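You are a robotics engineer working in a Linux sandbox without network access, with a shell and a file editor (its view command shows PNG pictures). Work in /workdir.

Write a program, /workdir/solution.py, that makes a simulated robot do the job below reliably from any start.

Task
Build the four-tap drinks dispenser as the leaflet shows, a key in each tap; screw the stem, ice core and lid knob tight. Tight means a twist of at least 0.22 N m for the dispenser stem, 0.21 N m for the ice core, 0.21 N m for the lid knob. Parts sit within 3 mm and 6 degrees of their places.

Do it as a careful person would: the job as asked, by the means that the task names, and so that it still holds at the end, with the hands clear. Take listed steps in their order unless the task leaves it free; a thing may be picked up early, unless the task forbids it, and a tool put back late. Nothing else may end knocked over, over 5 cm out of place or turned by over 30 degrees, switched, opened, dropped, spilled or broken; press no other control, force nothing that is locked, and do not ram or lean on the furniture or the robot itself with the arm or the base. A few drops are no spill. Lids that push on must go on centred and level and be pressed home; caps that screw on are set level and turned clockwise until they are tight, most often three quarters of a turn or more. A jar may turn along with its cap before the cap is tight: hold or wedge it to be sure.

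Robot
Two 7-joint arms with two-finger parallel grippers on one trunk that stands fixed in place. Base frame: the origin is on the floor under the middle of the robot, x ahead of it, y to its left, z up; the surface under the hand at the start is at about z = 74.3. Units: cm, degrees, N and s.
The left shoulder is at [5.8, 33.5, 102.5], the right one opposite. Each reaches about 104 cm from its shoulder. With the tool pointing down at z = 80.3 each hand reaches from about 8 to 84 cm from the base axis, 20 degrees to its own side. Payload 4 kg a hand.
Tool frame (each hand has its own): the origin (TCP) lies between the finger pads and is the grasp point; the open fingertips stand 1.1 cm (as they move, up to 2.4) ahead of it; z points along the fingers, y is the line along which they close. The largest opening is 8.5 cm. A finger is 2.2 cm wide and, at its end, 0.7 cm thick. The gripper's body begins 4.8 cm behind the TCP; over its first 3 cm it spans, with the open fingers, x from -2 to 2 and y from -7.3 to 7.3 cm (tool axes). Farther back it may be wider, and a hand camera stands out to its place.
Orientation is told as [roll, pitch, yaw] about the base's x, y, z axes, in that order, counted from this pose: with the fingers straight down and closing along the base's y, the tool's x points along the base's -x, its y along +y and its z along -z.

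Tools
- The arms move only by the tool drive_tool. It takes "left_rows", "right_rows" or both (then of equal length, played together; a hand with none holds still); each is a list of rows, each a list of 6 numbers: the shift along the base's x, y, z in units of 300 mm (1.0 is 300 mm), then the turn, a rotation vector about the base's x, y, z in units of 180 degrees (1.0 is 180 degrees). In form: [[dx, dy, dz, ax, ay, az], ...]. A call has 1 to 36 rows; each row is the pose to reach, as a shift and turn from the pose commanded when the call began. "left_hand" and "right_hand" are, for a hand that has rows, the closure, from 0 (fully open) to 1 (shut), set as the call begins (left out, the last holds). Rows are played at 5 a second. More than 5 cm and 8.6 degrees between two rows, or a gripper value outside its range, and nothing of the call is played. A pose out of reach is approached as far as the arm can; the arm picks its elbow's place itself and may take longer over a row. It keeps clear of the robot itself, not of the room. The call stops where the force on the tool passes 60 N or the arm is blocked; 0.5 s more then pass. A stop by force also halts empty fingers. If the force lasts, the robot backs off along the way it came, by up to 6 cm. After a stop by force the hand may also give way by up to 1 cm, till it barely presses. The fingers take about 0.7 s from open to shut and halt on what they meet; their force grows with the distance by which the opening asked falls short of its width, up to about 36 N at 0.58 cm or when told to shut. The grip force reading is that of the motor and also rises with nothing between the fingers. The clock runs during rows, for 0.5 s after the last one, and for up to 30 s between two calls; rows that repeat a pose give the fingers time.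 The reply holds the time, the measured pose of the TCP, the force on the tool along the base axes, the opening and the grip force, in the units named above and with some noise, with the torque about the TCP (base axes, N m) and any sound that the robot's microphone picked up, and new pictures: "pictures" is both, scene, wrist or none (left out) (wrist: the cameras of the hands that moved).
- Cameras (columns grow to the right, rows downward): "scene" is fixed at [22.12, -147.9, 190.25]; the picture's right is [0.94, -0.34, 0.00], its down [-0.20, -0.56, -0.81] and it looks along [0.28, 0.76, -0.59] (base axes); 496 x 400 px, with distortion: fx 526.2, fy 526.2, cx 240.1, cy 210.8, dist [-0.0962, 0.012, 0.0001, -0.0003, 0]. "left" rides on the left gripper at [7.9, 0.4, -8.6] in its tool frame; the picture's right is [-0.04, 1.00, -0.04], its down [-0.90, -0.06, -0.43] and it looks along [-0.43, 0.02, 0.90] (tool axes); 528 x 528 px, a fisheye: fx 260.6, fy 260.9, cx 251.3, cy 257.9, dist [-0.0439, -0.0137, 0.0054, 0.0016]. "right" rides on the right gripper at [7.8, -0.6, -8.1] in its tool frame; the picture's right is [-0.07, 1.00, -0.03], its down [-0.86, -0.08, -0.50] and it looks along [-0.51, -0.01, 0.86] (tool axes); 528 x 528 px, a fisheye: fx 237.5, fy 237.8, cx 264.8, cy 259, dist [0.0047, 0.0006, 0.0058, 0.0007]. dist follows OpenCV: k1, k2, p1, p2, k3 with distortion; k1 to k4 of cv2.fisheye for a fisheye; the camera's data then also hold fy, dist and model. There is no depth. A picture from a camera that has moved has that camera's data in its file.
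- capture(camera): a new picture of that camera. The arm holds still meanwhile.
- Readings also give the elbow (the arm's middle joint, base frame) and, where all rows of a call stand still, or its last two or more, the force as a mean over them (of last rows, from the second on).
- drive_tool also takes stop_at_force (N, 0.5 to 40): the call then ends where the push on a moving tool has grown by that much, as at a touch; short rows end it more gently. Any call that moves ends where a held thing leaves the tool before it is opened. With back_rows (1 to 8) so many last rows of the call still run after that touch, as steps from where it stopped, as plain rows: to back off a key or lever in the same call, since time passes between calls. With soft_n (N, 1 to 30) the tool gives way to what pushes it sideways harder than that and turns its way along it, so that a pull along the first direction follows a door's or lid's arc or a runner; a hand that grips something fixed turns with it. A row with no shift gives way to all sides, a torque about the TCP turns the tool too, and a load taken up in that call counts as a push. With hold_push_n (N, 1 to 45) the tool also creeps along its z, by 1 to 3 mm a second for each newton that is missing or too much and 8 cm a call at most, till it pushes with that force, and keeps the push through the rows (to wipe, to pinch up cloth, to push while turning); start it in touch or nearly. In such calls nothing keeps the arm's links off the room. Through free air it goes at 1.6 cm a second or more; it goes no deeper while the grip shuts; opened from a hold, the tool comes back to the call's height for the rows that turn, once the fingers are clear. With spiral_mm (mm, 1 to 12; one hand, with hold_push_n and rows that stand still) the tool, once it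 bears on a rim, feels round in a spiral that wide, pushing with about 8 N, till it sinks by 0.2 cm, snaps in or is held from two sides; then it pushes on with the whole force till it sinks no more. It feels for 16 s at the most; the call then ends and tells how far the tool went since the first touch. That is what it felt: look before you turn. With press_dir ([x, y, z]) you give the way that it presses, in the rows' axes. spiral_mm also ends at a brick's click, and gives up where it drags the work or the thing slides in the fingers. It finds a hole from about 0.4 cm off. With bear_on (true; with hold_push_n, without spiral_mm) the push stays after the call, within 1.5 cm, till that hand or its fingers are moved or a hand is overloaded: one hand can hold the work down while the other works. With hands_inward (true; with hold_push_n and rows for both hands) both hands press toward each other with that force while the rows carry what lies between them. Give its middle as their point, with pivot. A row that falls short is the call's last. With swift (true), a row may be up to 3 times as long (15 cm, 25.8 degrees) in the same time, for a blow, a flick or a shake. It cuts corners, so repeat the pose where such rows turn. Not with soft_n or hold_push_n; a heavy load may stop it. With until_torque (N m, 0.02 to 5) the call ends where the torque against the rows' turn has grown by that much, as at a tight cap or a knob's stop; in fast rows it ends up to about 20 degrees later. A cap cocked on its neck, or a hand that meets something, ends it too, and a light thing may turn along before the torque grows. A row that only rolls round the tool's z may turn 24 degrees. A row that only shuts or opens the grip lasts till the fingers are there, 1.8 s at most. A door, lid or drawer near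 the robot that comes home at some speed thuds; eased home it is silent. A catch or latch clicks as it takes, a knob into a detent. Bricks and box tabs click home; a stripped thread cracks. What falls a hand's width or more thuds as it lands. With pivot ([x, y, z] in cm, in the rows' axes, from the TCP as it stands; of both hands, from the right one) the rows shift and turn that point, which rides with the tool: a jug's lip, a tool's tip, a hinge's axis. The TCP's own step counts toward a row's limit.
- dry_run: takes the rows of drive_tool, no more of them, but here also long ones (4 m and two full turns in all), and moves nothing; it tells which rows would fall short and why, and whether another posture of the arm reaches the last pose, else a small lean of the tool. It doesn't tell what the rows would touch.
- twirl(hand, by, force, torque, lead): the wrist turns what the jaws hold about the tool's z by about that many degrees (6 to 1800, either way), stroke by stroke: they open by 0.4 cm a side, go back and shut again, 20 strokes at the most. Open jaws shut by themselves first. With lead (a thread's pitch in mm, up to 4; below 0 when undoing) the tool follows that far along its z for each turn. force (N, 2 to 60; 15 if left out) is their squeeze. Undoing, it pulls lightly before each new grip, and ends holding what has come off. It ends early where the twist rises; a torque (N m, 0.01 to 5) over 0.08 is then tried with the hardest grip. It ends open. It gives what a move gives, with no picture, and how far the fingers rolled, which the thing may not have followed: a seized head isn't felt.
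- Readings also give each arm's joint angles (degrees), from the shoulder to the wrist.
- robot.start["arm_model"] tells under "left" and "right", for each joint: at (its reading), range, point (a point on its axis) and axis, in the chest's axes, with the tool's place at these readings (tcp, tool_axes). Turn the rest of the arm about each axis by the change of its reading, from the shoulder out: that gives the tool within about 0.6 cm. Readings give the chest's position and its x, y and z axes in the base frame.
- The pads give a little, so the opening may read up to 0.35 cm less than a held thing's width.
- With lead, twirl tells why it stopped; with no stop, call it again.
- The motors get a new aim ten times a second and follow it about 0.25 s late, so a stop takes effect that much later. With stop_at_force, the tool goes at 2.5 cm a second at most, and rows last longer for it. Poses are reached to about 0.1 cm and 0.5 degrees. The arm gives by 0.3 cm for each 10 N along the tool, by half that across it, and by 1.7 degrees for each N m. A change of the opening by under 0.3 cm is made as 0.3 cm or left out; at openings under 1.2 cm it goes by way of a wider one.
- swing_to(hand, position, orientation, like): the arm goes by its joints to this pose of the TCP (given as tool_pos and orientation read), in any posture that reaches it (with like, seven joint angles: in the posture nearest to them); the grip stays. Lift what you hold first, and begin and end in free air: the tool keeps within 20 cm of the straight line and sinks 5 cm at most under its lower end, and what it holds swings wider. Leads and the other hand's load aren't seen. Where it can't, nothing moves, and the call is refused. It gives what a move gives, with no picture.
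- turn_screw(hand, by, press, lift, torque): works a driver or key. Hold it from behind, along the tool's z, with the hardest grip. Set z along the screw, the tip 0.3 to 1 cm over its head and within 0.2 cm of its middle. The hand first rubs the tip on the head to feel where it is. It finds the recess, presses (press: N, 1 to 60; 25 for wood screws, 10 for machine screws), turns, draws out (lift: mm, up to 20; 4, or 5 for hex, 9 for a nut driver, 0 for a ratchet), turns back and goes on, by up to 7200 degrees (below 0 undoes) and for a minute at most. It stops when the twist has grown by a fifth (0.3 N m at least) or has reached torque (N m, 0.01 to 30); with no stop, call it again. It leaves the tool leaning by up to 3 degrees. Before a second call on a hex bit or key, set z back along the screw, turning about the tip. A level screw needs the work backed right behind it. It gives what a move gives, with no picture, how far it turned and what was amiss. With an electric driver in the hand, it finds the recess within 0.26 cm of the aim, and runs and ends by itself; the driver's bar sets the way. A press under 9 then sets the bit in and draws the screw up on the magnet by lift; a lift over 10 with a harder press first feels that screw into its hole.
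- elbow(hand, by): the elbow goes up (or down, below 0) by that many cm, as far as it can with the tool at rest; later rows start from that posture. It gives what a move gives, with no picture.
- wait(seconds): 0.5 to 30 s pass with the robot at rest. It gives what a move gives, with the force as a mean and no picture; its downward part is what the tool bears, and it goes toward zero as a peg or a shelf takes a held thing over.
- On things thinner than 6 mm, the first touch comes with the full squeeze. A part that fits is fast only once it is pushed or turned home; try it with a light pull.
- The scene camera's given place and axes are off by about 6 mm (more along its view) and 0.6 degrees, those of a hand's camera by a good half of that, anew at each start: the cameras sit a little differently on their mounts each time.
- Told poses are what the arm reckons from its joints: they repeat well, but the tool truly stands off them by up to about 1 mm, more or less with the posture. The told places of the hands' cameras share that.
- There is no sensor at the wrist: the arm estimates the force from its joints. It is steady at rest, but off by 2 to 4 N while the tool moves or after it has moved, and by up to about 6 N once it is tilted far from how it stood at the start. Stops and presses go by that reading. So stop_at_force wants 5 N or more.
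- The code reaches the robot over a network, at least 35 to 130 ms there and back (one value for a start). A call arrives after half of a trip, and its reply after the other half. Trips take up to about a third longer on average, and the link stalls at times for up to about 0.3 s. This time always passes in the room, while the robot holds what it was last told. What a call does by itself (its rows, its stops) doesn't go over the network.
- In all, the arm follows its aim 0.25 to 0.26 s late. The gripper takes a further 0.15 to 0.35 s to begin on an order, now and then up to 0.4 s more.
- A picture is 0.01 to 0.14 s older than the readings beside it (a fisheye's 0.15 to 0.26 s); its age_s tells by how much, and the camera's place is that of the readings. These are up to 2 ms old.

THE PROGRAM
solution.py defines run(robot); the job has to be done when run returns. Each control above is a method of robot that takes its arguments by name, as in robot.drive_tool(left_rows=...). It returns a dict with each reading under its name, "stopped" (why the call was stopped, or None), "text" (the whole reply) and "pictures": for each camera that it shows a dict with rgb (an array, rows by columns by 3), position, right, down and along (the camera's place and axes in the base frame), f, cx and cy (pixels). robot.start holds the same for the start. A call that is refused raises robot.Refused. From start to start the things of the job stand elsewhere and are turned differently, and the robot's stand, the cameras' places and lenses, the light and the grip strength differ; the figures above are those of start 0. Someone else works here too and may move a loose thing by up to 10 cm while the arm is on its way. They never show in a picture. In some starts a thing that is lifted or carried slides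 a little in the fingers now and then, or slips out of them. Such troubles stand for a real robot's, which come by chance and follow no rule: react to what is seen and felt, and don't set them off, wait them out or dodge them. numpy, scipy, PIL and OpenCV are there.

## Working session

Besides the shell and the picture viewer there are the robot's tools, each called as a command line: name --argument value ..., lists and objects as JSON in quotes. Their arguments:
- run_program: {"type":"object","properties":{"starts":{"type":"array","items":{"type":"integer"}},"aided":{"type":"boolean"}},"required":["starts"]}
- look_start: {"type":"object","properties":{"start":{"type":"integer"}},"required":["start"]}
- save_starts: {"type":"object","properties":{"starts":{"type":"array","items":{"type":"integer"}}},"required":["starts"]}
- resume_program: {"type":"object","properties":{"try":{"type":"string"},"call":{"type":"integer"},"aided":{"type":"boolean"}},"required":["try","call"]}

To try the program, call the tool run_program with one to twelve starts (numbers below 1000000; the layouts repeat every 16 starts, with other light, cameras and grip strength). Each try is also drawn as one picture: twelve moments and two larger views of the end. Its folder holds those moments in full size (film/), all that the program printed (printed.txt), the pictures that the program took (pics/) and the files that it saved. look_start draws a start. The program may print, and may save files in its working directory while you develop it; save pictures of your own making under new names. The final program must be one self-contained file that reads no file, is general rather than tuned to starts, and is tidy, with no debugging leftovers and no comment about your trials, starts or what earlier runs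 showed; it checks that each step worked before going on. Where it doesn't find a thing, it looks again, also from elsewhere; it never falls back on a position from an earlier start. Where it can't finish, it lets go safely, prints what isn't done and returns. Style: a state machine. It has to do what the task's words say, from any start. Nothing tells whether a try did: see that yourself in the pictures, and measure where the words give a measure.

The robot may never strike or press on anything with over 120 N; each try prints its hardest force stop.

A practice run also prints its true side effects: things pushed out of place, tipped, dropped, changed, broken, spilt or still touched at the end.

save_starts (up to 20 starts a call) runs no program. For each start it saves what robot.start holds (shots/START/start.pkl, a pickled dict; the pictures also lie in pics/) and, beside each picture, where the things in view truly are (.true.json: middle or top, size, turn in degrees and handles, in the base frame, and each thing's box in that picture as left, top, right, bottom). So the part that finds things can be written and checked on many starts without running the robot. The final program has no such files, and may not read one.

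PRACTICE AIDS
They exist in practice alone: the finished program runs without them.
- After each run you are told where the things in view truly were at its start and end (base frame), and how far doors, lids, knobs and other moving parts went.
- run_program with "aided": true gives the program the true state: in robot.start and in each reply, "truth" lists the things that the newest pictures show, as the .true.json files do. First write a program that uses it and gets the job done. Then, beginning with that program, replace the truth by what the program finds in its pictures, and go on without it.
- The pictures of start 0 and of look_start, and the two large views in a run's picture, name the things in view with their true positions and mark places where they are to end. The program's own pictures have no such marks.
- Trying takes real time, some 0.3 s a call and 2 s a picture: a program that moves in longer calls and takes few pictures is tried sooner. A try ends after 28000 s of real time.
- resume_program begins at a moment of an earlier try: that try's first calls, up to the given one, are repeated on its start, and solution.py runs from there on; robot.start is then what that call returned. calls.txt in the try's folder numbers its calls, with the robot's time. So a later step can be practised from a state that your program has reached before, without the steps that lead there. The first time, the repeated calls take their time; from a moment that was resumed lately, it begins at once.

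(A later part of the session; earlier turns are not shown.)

```bash
cd /workdir && cat > dev/ev.sh <<'EOF'
#!/bin/sh
for d in /workdir/runs/$1_*; do echo "== ${d##*/}: $(tail -1 $d/printed.txt)"; grep -E "^!!|FIND|SLID|spiral" $d/log.txt | grep -v "${2:-XXX}" | sed -E "s/Setback|Slipped//; s/ \{'hold_push.*(stopped in row|$)/ spiral/; s/ +/ /g; s/stopped in row [0-9]+ \([a-z ]+\)://" | cut -c1-150; done
EOF
chmod +x dev/ev.sh; dev/ev.sh 021
```

```text
== 021_start0: Not done: key, key, key, key, seal, glob
!! aim foot: ('it slipped out of the fingers')
 FIND -> PLAN cpu 1
 hold v26 drip pan m0.53 err[-0.35 -0.15 -0.02] tilt 0 SLID m0.83 d[ 0.28 -0. -0.07] a[-0.49 1.36 -1.91] err[-0.09 -0.08 0.1 ] tilt 0
 hold v46 tap ring m0.14 err[0.05 0.03 1.06] tilt 4 SLID m0.45 d[-0.76 0. 0.54] a[ 0. -6.93 -0. ] err[-0.1 -0.01 0.15] tilt 4
 c100 t314.1 r 3 spiral
 hold v50 key m0.25 err[-0.01 -0.05 0. ] tilt 0 SLID m0.37 d[-0.15 -0. -0.01] a[ 0. -6.38 0. ] err[-0.07 -0.18 -0.01] tilt 0
 hold v52 key m0.27 err[-0.09 -0.18 -0.03] tilt 6 SLID m0.49 d[-0.19 0. -0.02] a[-0. -8.06 0. ] err[-0.18 -0.34 -0.06] tilt 6
!! lower key: ('it caught on the way down')
!! lower key: ('it caught on the way down')
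!! lower key: ('it caught on the way down')
!! lower key: ('it caught on the way down')
!! lower key: ('it caught on the way down')
!! lower key: ('it caught on the way down')
!! lower key: ('it caught on the way down')
!! lower key: ('it caught on the way down')
== 021_start1: Not done: key, key, key, key, seal, glob
 hold v21 drip pan m0.55 err[-0.18 0.17 0.03] tilt 0 SLID m0.83 d[0.2 0.01 0.07] a[-0.46 -0.51 1.39] err[0. 0.06 0.03] tilt 0
 hold v22 drip pan m0.72 err[0.09 0.02 0.14] tilt 1 SLID m0.83 d[-0.06 0.01 0.08] a[-0.52 0.03 -0.44] err[0.06 0.03 0.05] tilt 1
 hold v44 key m0.39 err[-0.15 -0.03 0.01] tilt 1 SLID m0.50 d[-0.23 0. 0.14] a[-0. -9.72 0. ] err[-0.32 -0.15 -0.17] tilt 1
!! lower key: ('it caught on the way down')
!! lower key: ('it caught on the way down')
!! lower key: ('it caught on the way down')
!! lower key: ('it caught on the way down')
!! lower key: ('it caught on the way down')
!! lower key: ('it caught on the way down')
!! lower key: ('it caught on the way down')
!! lower key: ('it caught on the way down')
== 021_start2: Not done: strainer, lid, knob
 FIND -> PLAN cpu 1
 hold v24 drip pan m0.39 err[ 0.63 0.22 -0.02] tilt 0 SLID m0.83 d[-0.56 0. -0.34] a[ 2.39 -0.81 -3.96] err[ 0. 0.05 -0.01] tilt 0
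 hold v50 key m0.41 err[-0.12 0.22 0.02] tilt 1 SLID m0.53 d[-0.09 -0. 0.3 ] a[-0. -1.61 0. ] err[-0.13 0.25 -0.29] tilt 1
 hold v55 key m0.27 err[-0.01 0.01 -0.01] tilt 1 SLID m0.44 d[-0.18 0. 0.44] a[-0. -9.7 0. ] err[-0.18 0.06 -0.46] tilt 1
 hold v56 key m0.39 err[-0.07 -0.02 -0.45] tilt 10 SLID m0.49 d[ 0.14 -0. -0.47] a[-0. 2.25 0. ] err[-0.02 -0.01 0.04] tilt 10
!! lower key: ('it caught on the way down')
!! lower key: ('it caught on the way down')
!! lower key: ('it caught on the way down')
 hold v59 key m0.35 err[-0.04 0.04 0.05] tilt 7 SLID m0.49 d[ 0.17 -0. 0.35] a[-0. 12.22 0. ] err[ 0.16 -0.03 -0.27] tilt 7
 hold v64 key m0.27 err[-0.05 0.01 -0.03] tilt 1 SLID m0.44 d[ 0.04 0. -0.39] a[-0. 2.15 0. ] err[-0.01 -0.01 0.35] tilt 1
 hold v65 key m0.37 err[-0.01 0.09 0.37] tilt 2 SLID m0.44 d[-0.08 0. 0.4 ] a[-0. -7.71 0. ] err[-0.1 0.07 -0.02] tilt 2
 hold v70 key m0.13 err[-0.04 -0.12 0.01] tilt 0 SLID m0.44 d[0.33 0. 0.17] a[ 0. 15.48 0. ] err[ 0.12 0.19 -0.1 ] tilt 0
 hold v71 key m0.20 err[-0.03 0.09 -0.11] tilt 16 SLID m0.40 d[-0.39 -0. -0.11] a[ -0. -15.58 -0. ] err[ 0.03 -0.28 0.04] tilt 16
 hold v75 key m0.14 err[-0.4 -0.11 -0.02] tilt 1 SLID m0.26 d[0.18 0. 0.55] a[-0. 14.6 -0. ] err[-0.06 0. -0.48] tilt 1
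 hold v77 key m0.19 err[-0.21 0.02 -0.38] tilt 15 SLID m0.26 d[-0.5 -0. 0.36] a[ 0. -15.12 -0. ] err[-0.66 -0.08 -0.79] tilt 15
!! lower key: ('it caught on the way down')
!! lower key: ('it caught on the way down')
!! lower key: ('it caught on the way down')
 hold v85 key m0.28 err[-0.15 -0.08 0.01] tilt 0 SLID m0.41 d[ 0.29 -0. 0.25] a[ 0. 15.33 0. ] err[ 0.17 0.01 -0.19] tilt 0
 hold v86 key m0.24 err[ 0.04 0.08 -0.2 ] tilt 15 SLID m0.51 d[-0.37 0. 0.02] a[ -0. -15.21 0. ] err[-0.32 0.01 -0.19] tilt 15
 hold v94 globe m0.17 err[ 0.72 -0.51 -0.09] tilt 1 SLID m0.63 d[-0.72 -0.01 -0.29] a[ 5.18 -1.63 -6.63] err[ 0.2 0.02 -0.3 ] tilt 1
!! lower strainer: ('it caught on the way down')
 hold v108 strainer m0.47 err[-0.08 -0.07 0.05] tilt 9 SLID m0.66 d[ 0.06 0. -0.13] a[ 0. 7.93 -0. ] err[-0.02 -0.05 0.18] tilt 9
!! lower strainer: ('it caught on the way down')
!! lower strainer: ('it caught on the way down')
!! lower strainer: ('it caught on the way down')
 hold v116 strainer m0.52 err[-0.09 0.01 0.02] tilt 5 SLID m0.64 d[ 0.02 -0. -0.02] a[-0. 3.51 -0. ] err[-0.07 0. 0.03] tilt 5
== 021_start3: Not done: key, key, key, key, seal, glob
 hold v17 foot m0.55 err[ 0.02 -0.05 -0.06] tilt 0 SLID m0.62 d[ 0.04 -0. -0.07] a[-0. 0.96 -0. ] err[ 0.02 -0.05 0.02] tilt 0
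 hold v21 drip pan m0.45 err[ 0.33 0.1 -0.26] tilt 1 SLID m0.88 d[-0.24 0.03 -0.43] a[-3.09 0.01 1.74] err[-0.1 -0.05 -0.07] tilt 1
 c54 t168.9 r 3 spiral
 hold v45 key m0.15 err[-0.07 -0.13 -0.07] tilt 0 SLID m0.29 d[ 0.2 -0. 0.1] a[-0. 8.61 -0. ] err[ 0.01 0.07 -0.1 ] tilt 0
 hold v46 key m0.14 err[-0. 0.07 -0.18] tilt 9 SLID m0.35 d[ 0.06 -0. -0.91] a[ 0. -4.69 -0. ] err[-0.01 -0.05 0.72] tilt 9
!! lower key: ('it caught on the way down')
!! lower key: ('it caught on the way down')
!! lower key: ('it caught on the way down')
!! lower key: ('it caught on the way down')
 hold v50 key m0.39 err[-0.11 -0.09 0.8 ] tilt 4 SLID m0.47 d[ 0.1 0. -0.04] a[-0. 7.76 -0. ] err[-0.08 -0.02 0.87] tilt 4
!! lower key: ('it caught on the way down')
 hold v51 key m0.29 err[0.01 0.1 0.84] tilt 12 SLID m0.48 d[-0.04 0. 0.88] a[-0. 10.58 -0. ] err[ 0.05 0.19 -0.04] tilt 12
!! lower key: ('it caught on the way down')
 hold v52 key m0.17 err[ 0. 0.19 -0.11] tilt 23 SLID m0.35 d[ 0.33 -0. 0.59] a[-0. 13.24 -0. ] err[ 0.12 0.47 -0.72] tilt 23
!! lower key: ('it caught on the way down')
 hold v53 key m-0.03 err[ 0.08 0.31 -0.79] tilt 36 SLID m0.30 d[-0.7 0. -0.88] a[ -0. -14.41 0. ] err[-0.09 -0.1 0.24] tilt 36
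!! lower key: ('it caught on the way down')
== 021_start4: Not done: foot, drip pan, drip grid, ste
 hold v16 foot m0.54 err[-0.06 -0.05 -0.13] tilt 0 SLID m0.63 d[ 0.21 -0. -0.21] a[-0. 0.42 -0. ] err[-0.06 -0.05 0.17] tilt 0
!! lower foot: ('it caught on the way down')
!! lower foot: ('it caught on the way down')
!! lower foot: ('it caught on the way down')
!! lower foot: ('it caught on the way down')
!! lower foot: ('it caught on the way down')
!! lower foot: ('it caught on the way down')
!! lower foot: ('it caught on the way down')
!! lower foot: ('it caught on the way down')
== 021_start5: Not done: foot, drip pan, drip grid, ste
 hold v18 stem m0.46 err[-0.01 -0.05 0.34] tilt 0 SLID m0.61 d[-0.06 -0. 0.35] a[-0. -0.3 -0. ] err[-0.02 -0.05 -0.02] tilt 0
!! lower foot: ('it caught on the way down')
!! lower foot: ('it caught on the way down')
!! lower foot: ('it caught on the way down')
!! lower foot: ('it caught on the way down')
!! lower foot: ('it caught on the way down')
!! lower foot: ('it caught on the way down')
!! lower foot: ('it caught on the way down')
!! lower foot: ('it caught on the way down')
```

```bash
cd /workdir/dev; wc -l src/*; cat src/00*.py src/10_geometry.py src/20_camera.py src/30_shapes.py 2>/dev/null
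```

```text
  172 src/10_geometry.py
   92 src/20_camera.py
  171 src/30_shapes.py
  170 src/40_fit.py
  106 src/45_calibrate.py
  236 src/50_find.py
  214 src/60_arms.py
  233 src/70_plan.py
  376 src/80_machine.py
 1770 total
"""Builds the four-tap drinks dispenser in the leaflet's order.

The hand cameras find each part by fitting a model of its shape to the edges
in their pictures. A state machine takes every part through find, grasp, carry,
insert, screw, release and check. Lengths are in cm, angles in degrees, and
poses are 4 x 4 matrices in the base frame unless a name says otherwise.
"""
import math
from collections import Counter
from copy import copy
from dataclasses import dataclass, replace
from enum import Enum, auto
from functools import cached_property, lru_cache, partial
from itertools import combinations, product

import cv2
import numpy as np
from scipy import fft, ndimage
from scipy.spatial import cKDTree
from scipy.spatial.transform import Rotation

UP = np.array([0.0, 0.0, 1.0])
FINGERS_DOWN = np.diag([-1.0, 1.0, -1.0])


class Setback(Exception):
    """A step did not work and has to be tried anew."""


class Slipped(Setback):
    """The held part has left the fingers."""


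# ---------------------------------------------------------------- geometry

def unit(v):
    return v / (np.linalg.norm(v, axis=-1, keepdims=True) + 1e-12)


def wrap(angle, period=360.0):
    return (angle + period / 2) % period - period / 2


def heading(angle):
    return np.array([math.cos(math.radians(angle)), math.sin(math.radians(angle)), 0.0])


def bearing(v):
    return math.degrees(math.atan2(v[1], v[0]))


def turn(vector):
    return Rotation.from_rotvec(vector, degrees=True).as_matrix()


def turn_vector(matrix):
    return Rotation.from_matrix(matrix).as_rotvec(degrees=True)


def frame(position=(0, 0, 0), rotation=None):
    pose = np.eye(4)
    pose[:3, 3] = position
    if rotation is not None:
        pose[:3, :3] = rotation
    return pose


def place(pose, points):
    return np.asarray(points, float) @ pose[:3, :3].T + pose[:3, 3]


def shifted(pose, by):
    return frame(by) @ pose


def turned(pose, vector, about=None):
    """The pose turned by a rotation vector about a point, by default its origin."""
    about = pose[:3, 3] if about is None else about
    return frame(about, turn(vector)) @ frame(-about) @ pose


def lean(pose):
    """The angle between the pose's z axis and the vertical."""
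    return math.degrees(math.acos(np.clip(pose[2, 2], -1, 1)))


def uprighted(pose):
    return turned(pose, unit(np.cross(pose[:3, 2], UP)) * lean(pose))


def apart(a, b):
    """The level distance between two poses."""
    return float(np.linalg.norm(a[:2, 3] - b[:2, 3]))


def pivot_between(a, b):
    """Where the vertical axis stands about which one pose has turned into another."""
    change = b @ np.linalg.inv(a)
    rotation = uprighted(change)[:2, :2]
    return np.linalg.solve(np.eye(2) - rotation, b[:2, 3] - rotation @ a[:2, 3])


def tool_axes(yaw, tilt=0.0):
    """Fingers down, tilted about the closing line so that the camera rises, then yawed."""
    return turn(UP * yaw) @ turn([0, tilt, 0]) @ FINGERS_DOWN


def sample(image, pixels):
    """Interpolated values of an image at an array of (column, row) places."""
    flat = np.asarray(pixels, np.float32).reshape(-1, 2)
    padded = np.resize(flat, (len(flat) // 512 + 1, 512, 2))
    values = cv2.remap(image, padded, None, cv2.INTER_LINEAR)
    return values.reshape(-1, *image.shape[2:])[:len(flat)].reshape(pixels.shape[:-1] + image.shape[2:])


# ---------------------------------------------------------------- the gripper's shape

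FULL_GAP = 8.5
WRIST_BACK = 31.0


def fingertip(gap):
    """How far the fingertips stand ahead of the TCP at this opening."""
    return math.sqrt(5.715 ** 2 - (gap / 2 - 0.52) ** 2) - 3.27


@lru_cache(maxsize=None)
def hand_balls(gap):
    """Balls (x, y, z, radius) in the tool frame that fill the hand and the wrist."""
    half, tip = gap / 2, fingertip(gap)
    finger = [(x, half + 0.37, tip - z, 0.42) for x in (-0.75, 0, 0.75) for z in np.linspace(0.35, 3.5, 6)]
    finger += [(0, half + 0.7, tip - z, 0.7) for z in (1.4, 2.3, 3.2)]
    for (y0, z0), (y1, z1), xs in (((half + 0.8, tip - 4.5), (1.3, -7.7), (-1.25, 0, 1.25)),
                                   ((half + 2.2, tip - 4.8), (6.0, tip - 9.0), (-0.7, 0.7))):
        finger += [(x, y0 + (y1 - y0) * t, z0 + (z1 - z0) * t, 0.8) for x in xs for t in np.linspace(0, 1, 5)]
    finger += [(0, 0.9, -6.8, 2.1), (0, 3.2, -8.3, 2.0), (6.8, 3.0, -15.3, 2.2)]
    body = [(0, 0, -10.0, 3.2), (-4.2, 0, -10.0, 2.4), (6.8, 0, -15.3, 2.2), (8.2, 0, -9.9, 2.3)]
    body += [(0, 0, -z, 4.2) for z in (12.5, 16, 20, 24)] + [(0, 0, -28, 5.0), (0, 0, -WRIST_BACK, 6.0)]
    return np.array(finger + [(x, -y, z, r) for x, y, z, r in finger] + body)


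# ---------------------------------------------------------------- clearances

def room_at(points, pillars):
    """The level distance from points to the nearest of the pillars (x, y, radius, top)."""
    room = np.full(points.shape[:-1], np.inf)
    for x, y, radius, _ in pillars:
        room = np.minimum(room, np.hypot(points[..., 0] - x, points[..., 1] - y) - radius)
    return room


def ball_gaps(poses, balls, pillars):
    """For each pose, ball and nearby pillar: how far beside it, and how far above it, the ball's middle is."""
    middles = (np.einsum("nij,bj->nbi", poses[:, :3, :3], balls[:, :3]) + poses[:, None, :3, 3]).astype(np.float32)
    beside = cKDTree(middles[:, ::3, :2].reshape(-1, 2)).query(pillars[:, :2])[0] - pillars[:, 2]
    x, y, radius, top = pillars[beside <= beside.min() + 18].T.astype(np.float32)
    return np.maximum(np.hypot(middles[..., :1] - x, middles[..., 1:2] - y) - radius, 0), middles[..., 2:] - top


def clearance(poses, balls, pillars):
    """For each pose, the least distance between the balls that ride with it and the pillars."""
    beside, above = ball_gaps(poses, balls, pillars)
    return (np.hypot(beside, np.maximum(above, 0)).min(2) - balls[:, 3]).min(1)


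def lift_needed(poses, balls, pillars, margin):
    """How far each pose has to rise for its balls to clear the pillars by the margin."""
    beside, above = ball_gaps(poses, balls, pillars)
    overlap = (balls[:, 3:] + margin) ** 2 - beside ** 2
    return np.where(overlap > 0, np.sqrt(np.abs(overlap)) - above, -np.inf).max((1, 2))


# ---------------------------------------------------------------- pictures

class View:
    """A hand camera's picture, with the place that it was taken from."""

    def __init__(self, picture, side, tool, gap, mount):
        self.side, self.tool, self.gap = side, tool, round(gap, 1)
        self.rgb = np.asarray(picture["rgb"], np.float32)
        self.told_eye = np.array(picture["position"], float)
        self.told_axes = np.array([picture["right"], picture["down"], picture["along"]], float)
        self.focal = np.array([picture["f"], picture.get("fy", picture["f"])])
        self.centre = np.array([picture["cx"], picture["cy"]])
        self.lens = np.array(picture["dist"], float)
        self.size = np.array(self.rgb.shape[1::-1])
        self.smooth = cv2.GaussianBlur(self.rgb, (0, 0), 0.6)
        self.grain, self.directions = edge_directions(self.smooth)
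        self.mount = mount

    @property
    def eye(self):
        """The camera's place, corrected by the mount: a shift and a turn in its own axes."""
        return self.told_eye + self.mount[:3] @ self.told_axes

    @property
    def axes(self):
        return cv2.Rodrigues(np.radians(self.mount[3:]))[0] @ self.told_axes

    def from_pose(self, tool):
        """The same camera at another tool pose, to tell what it would see from there."""
        view, change = copy(self), tool @ np.linalg.inv(self.tool)
        view.tool, view.told_eye, view.told_axes = tool, place(change, self.told_eye), self.told_axes @ change[:3, :3].T
        return view

    def _stretch(self, angle):
        a2, k = angle * angle, self.lens
        return 1 + a2 * (k[0] + a2 * (k[1] + a2 * (k[2] + a2 * k[3])))

    def project(self, points):
        q = (points - self.eye) @ self.axes.T
        radius = np.hypot(q[..., 0], q[..., 1]) + 1e-9
        angle = np.minimum(np.arctan2(radius, q[..., 2]), 1.4)
        return q[..., :2] * (angle * self._stretch(angle) / radius)[..., None] * self.focal + self.centre

    def rays(self, pixels):
        m = (pixels - self.centre) / self.focal
        angle = radius = np.linalg.norm(m, axis=-1, keepdims=True) + 1e-9
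        for _ in range(8):
            angle = radius / self._stretch(np.minimum(angle, 1.3))
        return np.concatenate([m * np.sin(angle) / radius, np.cos(angle)], -1) @ self.axes

    def sees(self, points, margin=0.08):
        """Which points lie in the picture and are not hidden by the hand."""
        pixels = self.project(points)
        inside = ((pixels > 4) & (pixels < self.size - 5)).all(-1)
        inside &= np.linalg.norm(pixels - self.centre, axis=-1) < 0.48 * self.size[0]
        balls = hand_balls(self.gap)
        balls = balls[(balls[:, 0] < 5) & (balls[:, 2] > -13)]
        centres = place(self.tool, balls[:, :3]) - self.eye
        reach = np.linalg.norm(points - self.eye, axis=-1, keepdims=True)
        along = (points - self.eye) / reach @ centres.T
        hit = ((centres ** 2).sum(1) - along ** 2 < (balls[:, 3] + margin) ** 2) & (along < reach) & (along > 0)
        return inside & ~hit.any(-1)

    @cached_property
    def clear_mask(self):
        """An image that is 1 where the room shows and 0 on the hand and the lens's rim."""
        coarse = np.stack(np.meshgrid(*[np.arange(1.5, n, 4) for n in self.size]), -1)
        seen = self.sees(self.eye + 40 * self.rays(coarse), margin=0.35)
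        return cv2.resize(seen.astype(np.float32), tuple(self.size))


def edge_directions(image, grain=None):
    """The grain of an image and its edge directions, as doubled angles weighted from 0 to 1."""
    gx = cv2.Sobel(image, cv2.CV_32F, 1, 0, scale=0.125)
    gy = cv2.Sobel(image, cv2.CV_32F, 0, 1, scale=0.125)
    xx, xy, yy = (gx * gx).sum(2), (gx * gy).sum(2), (gy * gy).sum(2)
    if grain is None:
        grain = math.sqrt(np.percentile((xx + yy)[image.sum(2) > 150], 35))
    return grain, np.dstack([xx - yy, 2 * xy]) / (xx + yy + (2.0 * grain + 1.5) ** 2)[..., None]


def tints(colours):
    """The logarithms of red over green, of green over blue, and of green."""
    return np.log(colours + 8) @ np.array([[1, 0, 0], [-1, 1, 1], [0, -1, 0]])


def level_grid(low, high, step, z):
    """Points on a level plane, indexed by x and then y."""
    x, y = np.meshgrid(np.arange(low[0], high[0], step), np.arange(low[1], high[1], step), indexing="ij")
    return np.dstack([x, y, np.full_like(x, z)])


# ---------------------------------------------------------------- shapes

class Lathe:
    """A turned solid: a closed profile of (radius, height), and its sharp circles."""

    def __init__(self, profile, circles=(), at=np.eye(4), outline=True):
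        self.profile = np.array(profile + profile[:1], float)
        self.circles, self.at, self.back = circles, at, np.linalg.inv(at)
        self.outline = outline

    def edges(self, eye):
        """Points on the circles and the outline as seen from the eye, with their tangents."""
        eye = place(self.back, eye)
        points, tangents = [], []
        for r, z in self.circles:
            a = np.linspace(0, 2 * np.pi, int(16 + 12 * r), endpoint=False)
            points.append(np.c_[r * np.cos(a), r * np.sin(a), np.full_like(a, z)])
            tangents.append(np.c_[-np.sin(a), np.cos(a), 0 * a])
        for start, end in zip(self.profile, self.profile[1:]):
            dr, dz = unit(end - start)
            if dz < 0.3 or not self.outline:
                continue
            n = math.ceil(np.linalg.norm(end - start) / 0.2)
            r, z = (start + (end - start) * ((np.arange(n) + 0.5) / n)[:, None]).T
            cosine = (dz * r - dr * (z - eye[2])) / (dz * math.hypot(*eye[:2]) + 1e-9)
            r, z, cosine = (v[np.abs(cosine) < 0.8] for v in (r, z, cosine))
            for sign in (-1, 1):
                a = math.atan2(eye[1], eye[0]) + sign * np.arccos(cosine)
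                points.append(np.c_[r * np.cos(a), r * np.sin(a), z])
                tangents.append(np.c_[dr * np.cos(a), dr * np.sin(a), np.full_like(a, dz)])
        return place(self.at, np.vstack(points)), np.vstack(tangents) @ self.at[:3, :3].T

    def hides(self, points, eye):
        """Which points have this solid between them and the eye."""
        p = place(self.back, points)[:, None]
        d = unit(place(self.back, eye) - p)
        start, step = self.profile[:-1], np.diff(self.profile, axis=0)
        a, b = step[:, 1], -step[:, 0]
        level, slope = a * start[:, 0] + b * (start[:, 1] - p[..., 2]), -b * d[..., 2]
        qa = a * a * (d[..., :2] ** 2).sum(-1) - slope ** 2 + 1e-12
        qb = a * a * (p[..., :2] * d[..., :2]).sum(-1) - level * slope
        qc = a * a * (p[..., :2] ** 2).sum(-1) - level ** 2
        hidden = np.zeros(len(points), bool)
        for sign in (-1, 1):
            t = (sign * np.sqrt(np.maximum(qb * qb - qa * qc, 0)) - qb) / qa
            q = p + t[..., None] * d
            rz = np.stack([np.hypot(q[..., 0], q[..., 1]), q[..., 2]], -1) - start
            along = np.clip((rz * step).sum(-1) / ((step ** 2).sum(-1) + 1e-12), 0, 1)
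            hidden |= ((np.linalg.norm(rz - along[..., None] * step, axis=-1) < 1e-3) & (t > 0.03)).any(1)
        return hidden

    def skin(self):
        """Points spread over the surface."""
        points = []
        for start, end in zip(self.profile, self.profile[1:]):
            for r, z in np.linspace(start, end, math.ceil(np.linalg.norm(end - start) / 1.8), endpoint=False):
                a = np.linspace(0, 2 * np.pi, 4 * math.ceil(0.3 + r), endpoint=False)
                points.append(np.c_[r * np.cos(a), r * np.sin(a), np.full_like(a, z)])
        return place(self.at, np.vstack(points))

    def discs(self):
        """Rows of middle, axis and radius for discs that together span the solid."""
        return [np.r_[place(self.at, z * UP), self.at[:3, 2], r] for start, end in zip(self.profile, self.profile[1:])
                for r, z in np.linspace(start, end, 1 + int(abs(end[1] - start[1])), endpoint=False)]


class Box:
    """A box about the z axis, given by its half length, half width, bottom and top."""

    def __init__(self, x, y, bottom, top):
        self.middle = UP * (bottom + top) / 2
        self.half = np.array([x, y, (top - bottom) / 2])

    def edges(self, eye):
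        points, tangents = [np.zeros((0, 3))], [np.zeros((0, 3))]
        eye = eye - self.middle
        for i, sj, sk in product(range(3), (-1, 1), (-1, 1)):
            j, k = (i + 1) % 3, (i + 2) % 3
            if (sj * eye[j] > self.half[j]) != (sk * eye[k] > self.half[k]):
                along = np.linspace(0.2 - self.half[i], self.half[i] - 0.2, int(9 * math.sqrt(self.half[i])))
                edge = np.zeros((len(along), 3))
                edge[:, i], edge[:, j], edge[:, k] = along, sj * self.half[j], sk * self.half[k]
                points.append(edge + self.middle)
                tangents.append(np.tile(np.eye(3)[i], (len(along), 1)))
        return np.vstack(points), np.vstack(tangents)

    def hides(self, points, eye):
        d = unit(eye - points) + 1e-9
        ends = np.stack([(self.middle + s * (self.half - 0.02) - points) / d for s in (-1, 1)])
        return ends.max(0).min(1) > np.maximum(ends.min(0).max(1), 0)

    def skin(self):
        return self.middle + np.array(list(product(*[np.linspace(-h, h, 2 + int(h)) for h in self.half])))

    def discs(self):
        x, y, z = self.half
        return [np.r_[self.middle + [along, 0, height], UP, 1.1 * y]
                for along in np.linspace(0.6 * y - x, x - 0.6 * y, 2 + int(x)) for height in (-z, z)]


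class Shape:
    """A part's form at its nominal size: origin under its middle, z along its axis."""

    def __init__(self, tint, *solids, folds=0):
        self.tint, self.solids, self.folds = tint, solids, folds
        self.discs = np.vstack([solid.discs() for solid in solids])
        self.skin = np.vstack([solid.skin() for solid in solids])
        self.radius = float(np.hypot(self.skin[:, 0], self.skin[:, 1]).max())
        self.height = float(self.skin[:, 2].max())
        self.turns = min(15.0, math.degrees(0.5 / self.radius))

    def edges(self, eye):
        points, tangents = (np.vstack(v) for v in zip(*[solid.edges(eye) for solid in self.solids]))
        shown = ~self.hides(points, eye)
        return points[shown], tangents[shown]

    def hides(self, points, eye):
        return np.any([solid.hides(points, eye) for solid in self.solids], axis=0) & (self.tint != GLASS)


# Colours as the logarithms of red over green, of green over blue, and of green.
BRASS, STEEL, BLACK = (0.14, 0.65, 4.9), (0.0, 0.15, 4.8), (0.03, 0.1, 4.15)
RUBBER, GLASS, WOOD = (0.85, 0.2, 4.4), (-0.12, 0.18, 4.8), (0.17, 0.4, 4.95)

TAP_RADIUS = 6.85
TAPS = [frame(TAP_RADIUS * heading(a), turn(UP * a)) for a in (0, 90, 180, 270)]

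SHAPES = {
    "foot": Shape(BRASS, Lathe(
        [(0, 0), (6.5, 0), (6.5, 0.8), (6.0, 1.4), (1.13, 1.55), (1.13, 3.9), (0.95, 4.05), (0.4, 4.05), (0.4, 5.4),
         (0, 5.4)], [(6.5, 0), (6.5, 0.8), (1.13, 1.55), (0.95, 4.05), (0.4, 5.4)])),
    "drip pan": Shape(STEEL, Lathe(
        [(1.22, 0), (8.1, 0), (8.4, 1.5), (8.1, 1.5), (7.8, 0.3), (1.22, 0.3)], [(8.4, 1.5), (8.1, 1.5), (1.22, 0.3)])),
    "drip grid": Shape(BLACK, Lathe(
        [(1.25, 0), (7.6, 0), (7.6, 1.15), (1.8, 1.15), (1.8, 2.3), (1.25, 2.3)],
        [(7.6, 1.15), (1.8, 2.3), (1.25, 2.3)])),
    "stem": Shape(BRASS, Lathe(
        [(0, 0), (1.58, 0), (1.58, 0.6), (1.25, 1.5), (1.5, 3.0), (1.5, 5.2), (1.25, 6.1), (1.68, 6.8), (1.68, 7.35),
         (0.42, 7.35), (0.42, 11.6), (0, 11.6)], [(1.58, 0), (1.68, 7.35), (0.42, 11.6)])),
    "tap ring": Shape(
        STEEL, Lathe([(0.54, 1.8), (2.43, 1.8), (2.43, 3.6), (0.54, 3.6)], [(2.43, 3.6), (0.54, 3.6)]),
        *[Lathe([(0, 0), (0.35, 0), (0.35, 1.3), (0.92, 1.5), (0.92, 3.6), (0.57, 3.6), (0.57, 1.9), (0, 1.9)],
                [(0.92, 3.6), (0.57, 3.6)], tap, outline=False) for tap in TAPS],
        *[Lathe([(0, 0.9), (0.35, 0.9), (0.35, 4.4), (0, 4.4)], (), tap @ frame(2.7 * UP, turn([0, -90, 0])))
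          for tap in TAPS], folds=4),
    "tap": Shape(STEEL, Lathe([(0.57, 1.9), (0.92, 1.9), (0.92, 3.6), (0.57, 3.6)], [(0.92, 3.6), (0.57, 3.6)],
                              outline=False)),
    "key": Shape(BLACK, Box(1.22, 0.37, 2.0, 3.55), Lathe(
        [(0, 0), (0.46, 0), (0.46, 1.7), (0.75, 1.7), (0.75, 2.0), (0, 2.0)], [(0.46, 0), (0.75, 2.0)]), folds=2),
    "seal": Shape(RUBBER, Lathe(
        [(0.54, 0), (2.28, 0), (2.28, 0.5), (0.54, 0.5)], [(2.28, 0), (2.28, 0.5), (0.54, 0.5)])),
    "globe": Shape(GLASS, Lathe(
        [(0.54, 0), (4.8, 0), (4.8, 8.1), (4.45, 8.1), (4.45, 0.5), (0.54, 0.5)],
        [(4.8, 7.55), (4.8, 7.15), (4.45, 0.5), (0.54, 0.5)])),
    "ice core": Shape(STEEL, Lathe(
        [(0, 0), (1.47, 0), (1.47, 9.25), (0.3, 9.25), (0.3, 11.9), (0, 11.9)], [(1.5, 0), (1.47, 9.25), (0.3, 11.9)])),
    "strainer": Shape(BRASS, Lathe(
        [(1.63, 0), (4.1, 0), (4.1, 0.2), (2.03, 0.2), (2.03, 1.5), (1.63, 1.5)],
        [(4.1, 0.2), (2.03, 0.2), (2.03, 1.5), (1.63, 1.5)])),
    "lid": Shape(BRASS, Lathe(
        [(0.45, 0), (4.3, 0), (4.3, 0.6), (5.05, 0.6), (5.05, 0.9), (3.6, 1.8), (1.32, 2.5), (1.32, 3.7), (0.45, 3.7)],
        [(5.05, 0.9), (1.32, 2.5), (1.32, 3.7), (0.45, 3.7)])),
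    "knob": Shape(BLACK, Lathe(
        [(0, 0), (1.08, 0), (1.08, 1.4), (1.5, 1.7), (1.5, 2.6), (1.1, 2.95), (0, 3.0)],
        [(1.08, 0), (1.5, 1.7), (1.5, 2.6)])),
    "key block": Shape(WOOD, Box(8.5, 1.9, 0, 1.7), folds=2),
    "seal rest": Shape(WOOD, Lathe([(0, 0), (4.0, 0), (4.0, 1.1), (0, 1.1)])),
}
KEY_SLOTS = [(x, 0, 0.4) for x in (-6.4, -2.13, 2.13, 6.4)]
```

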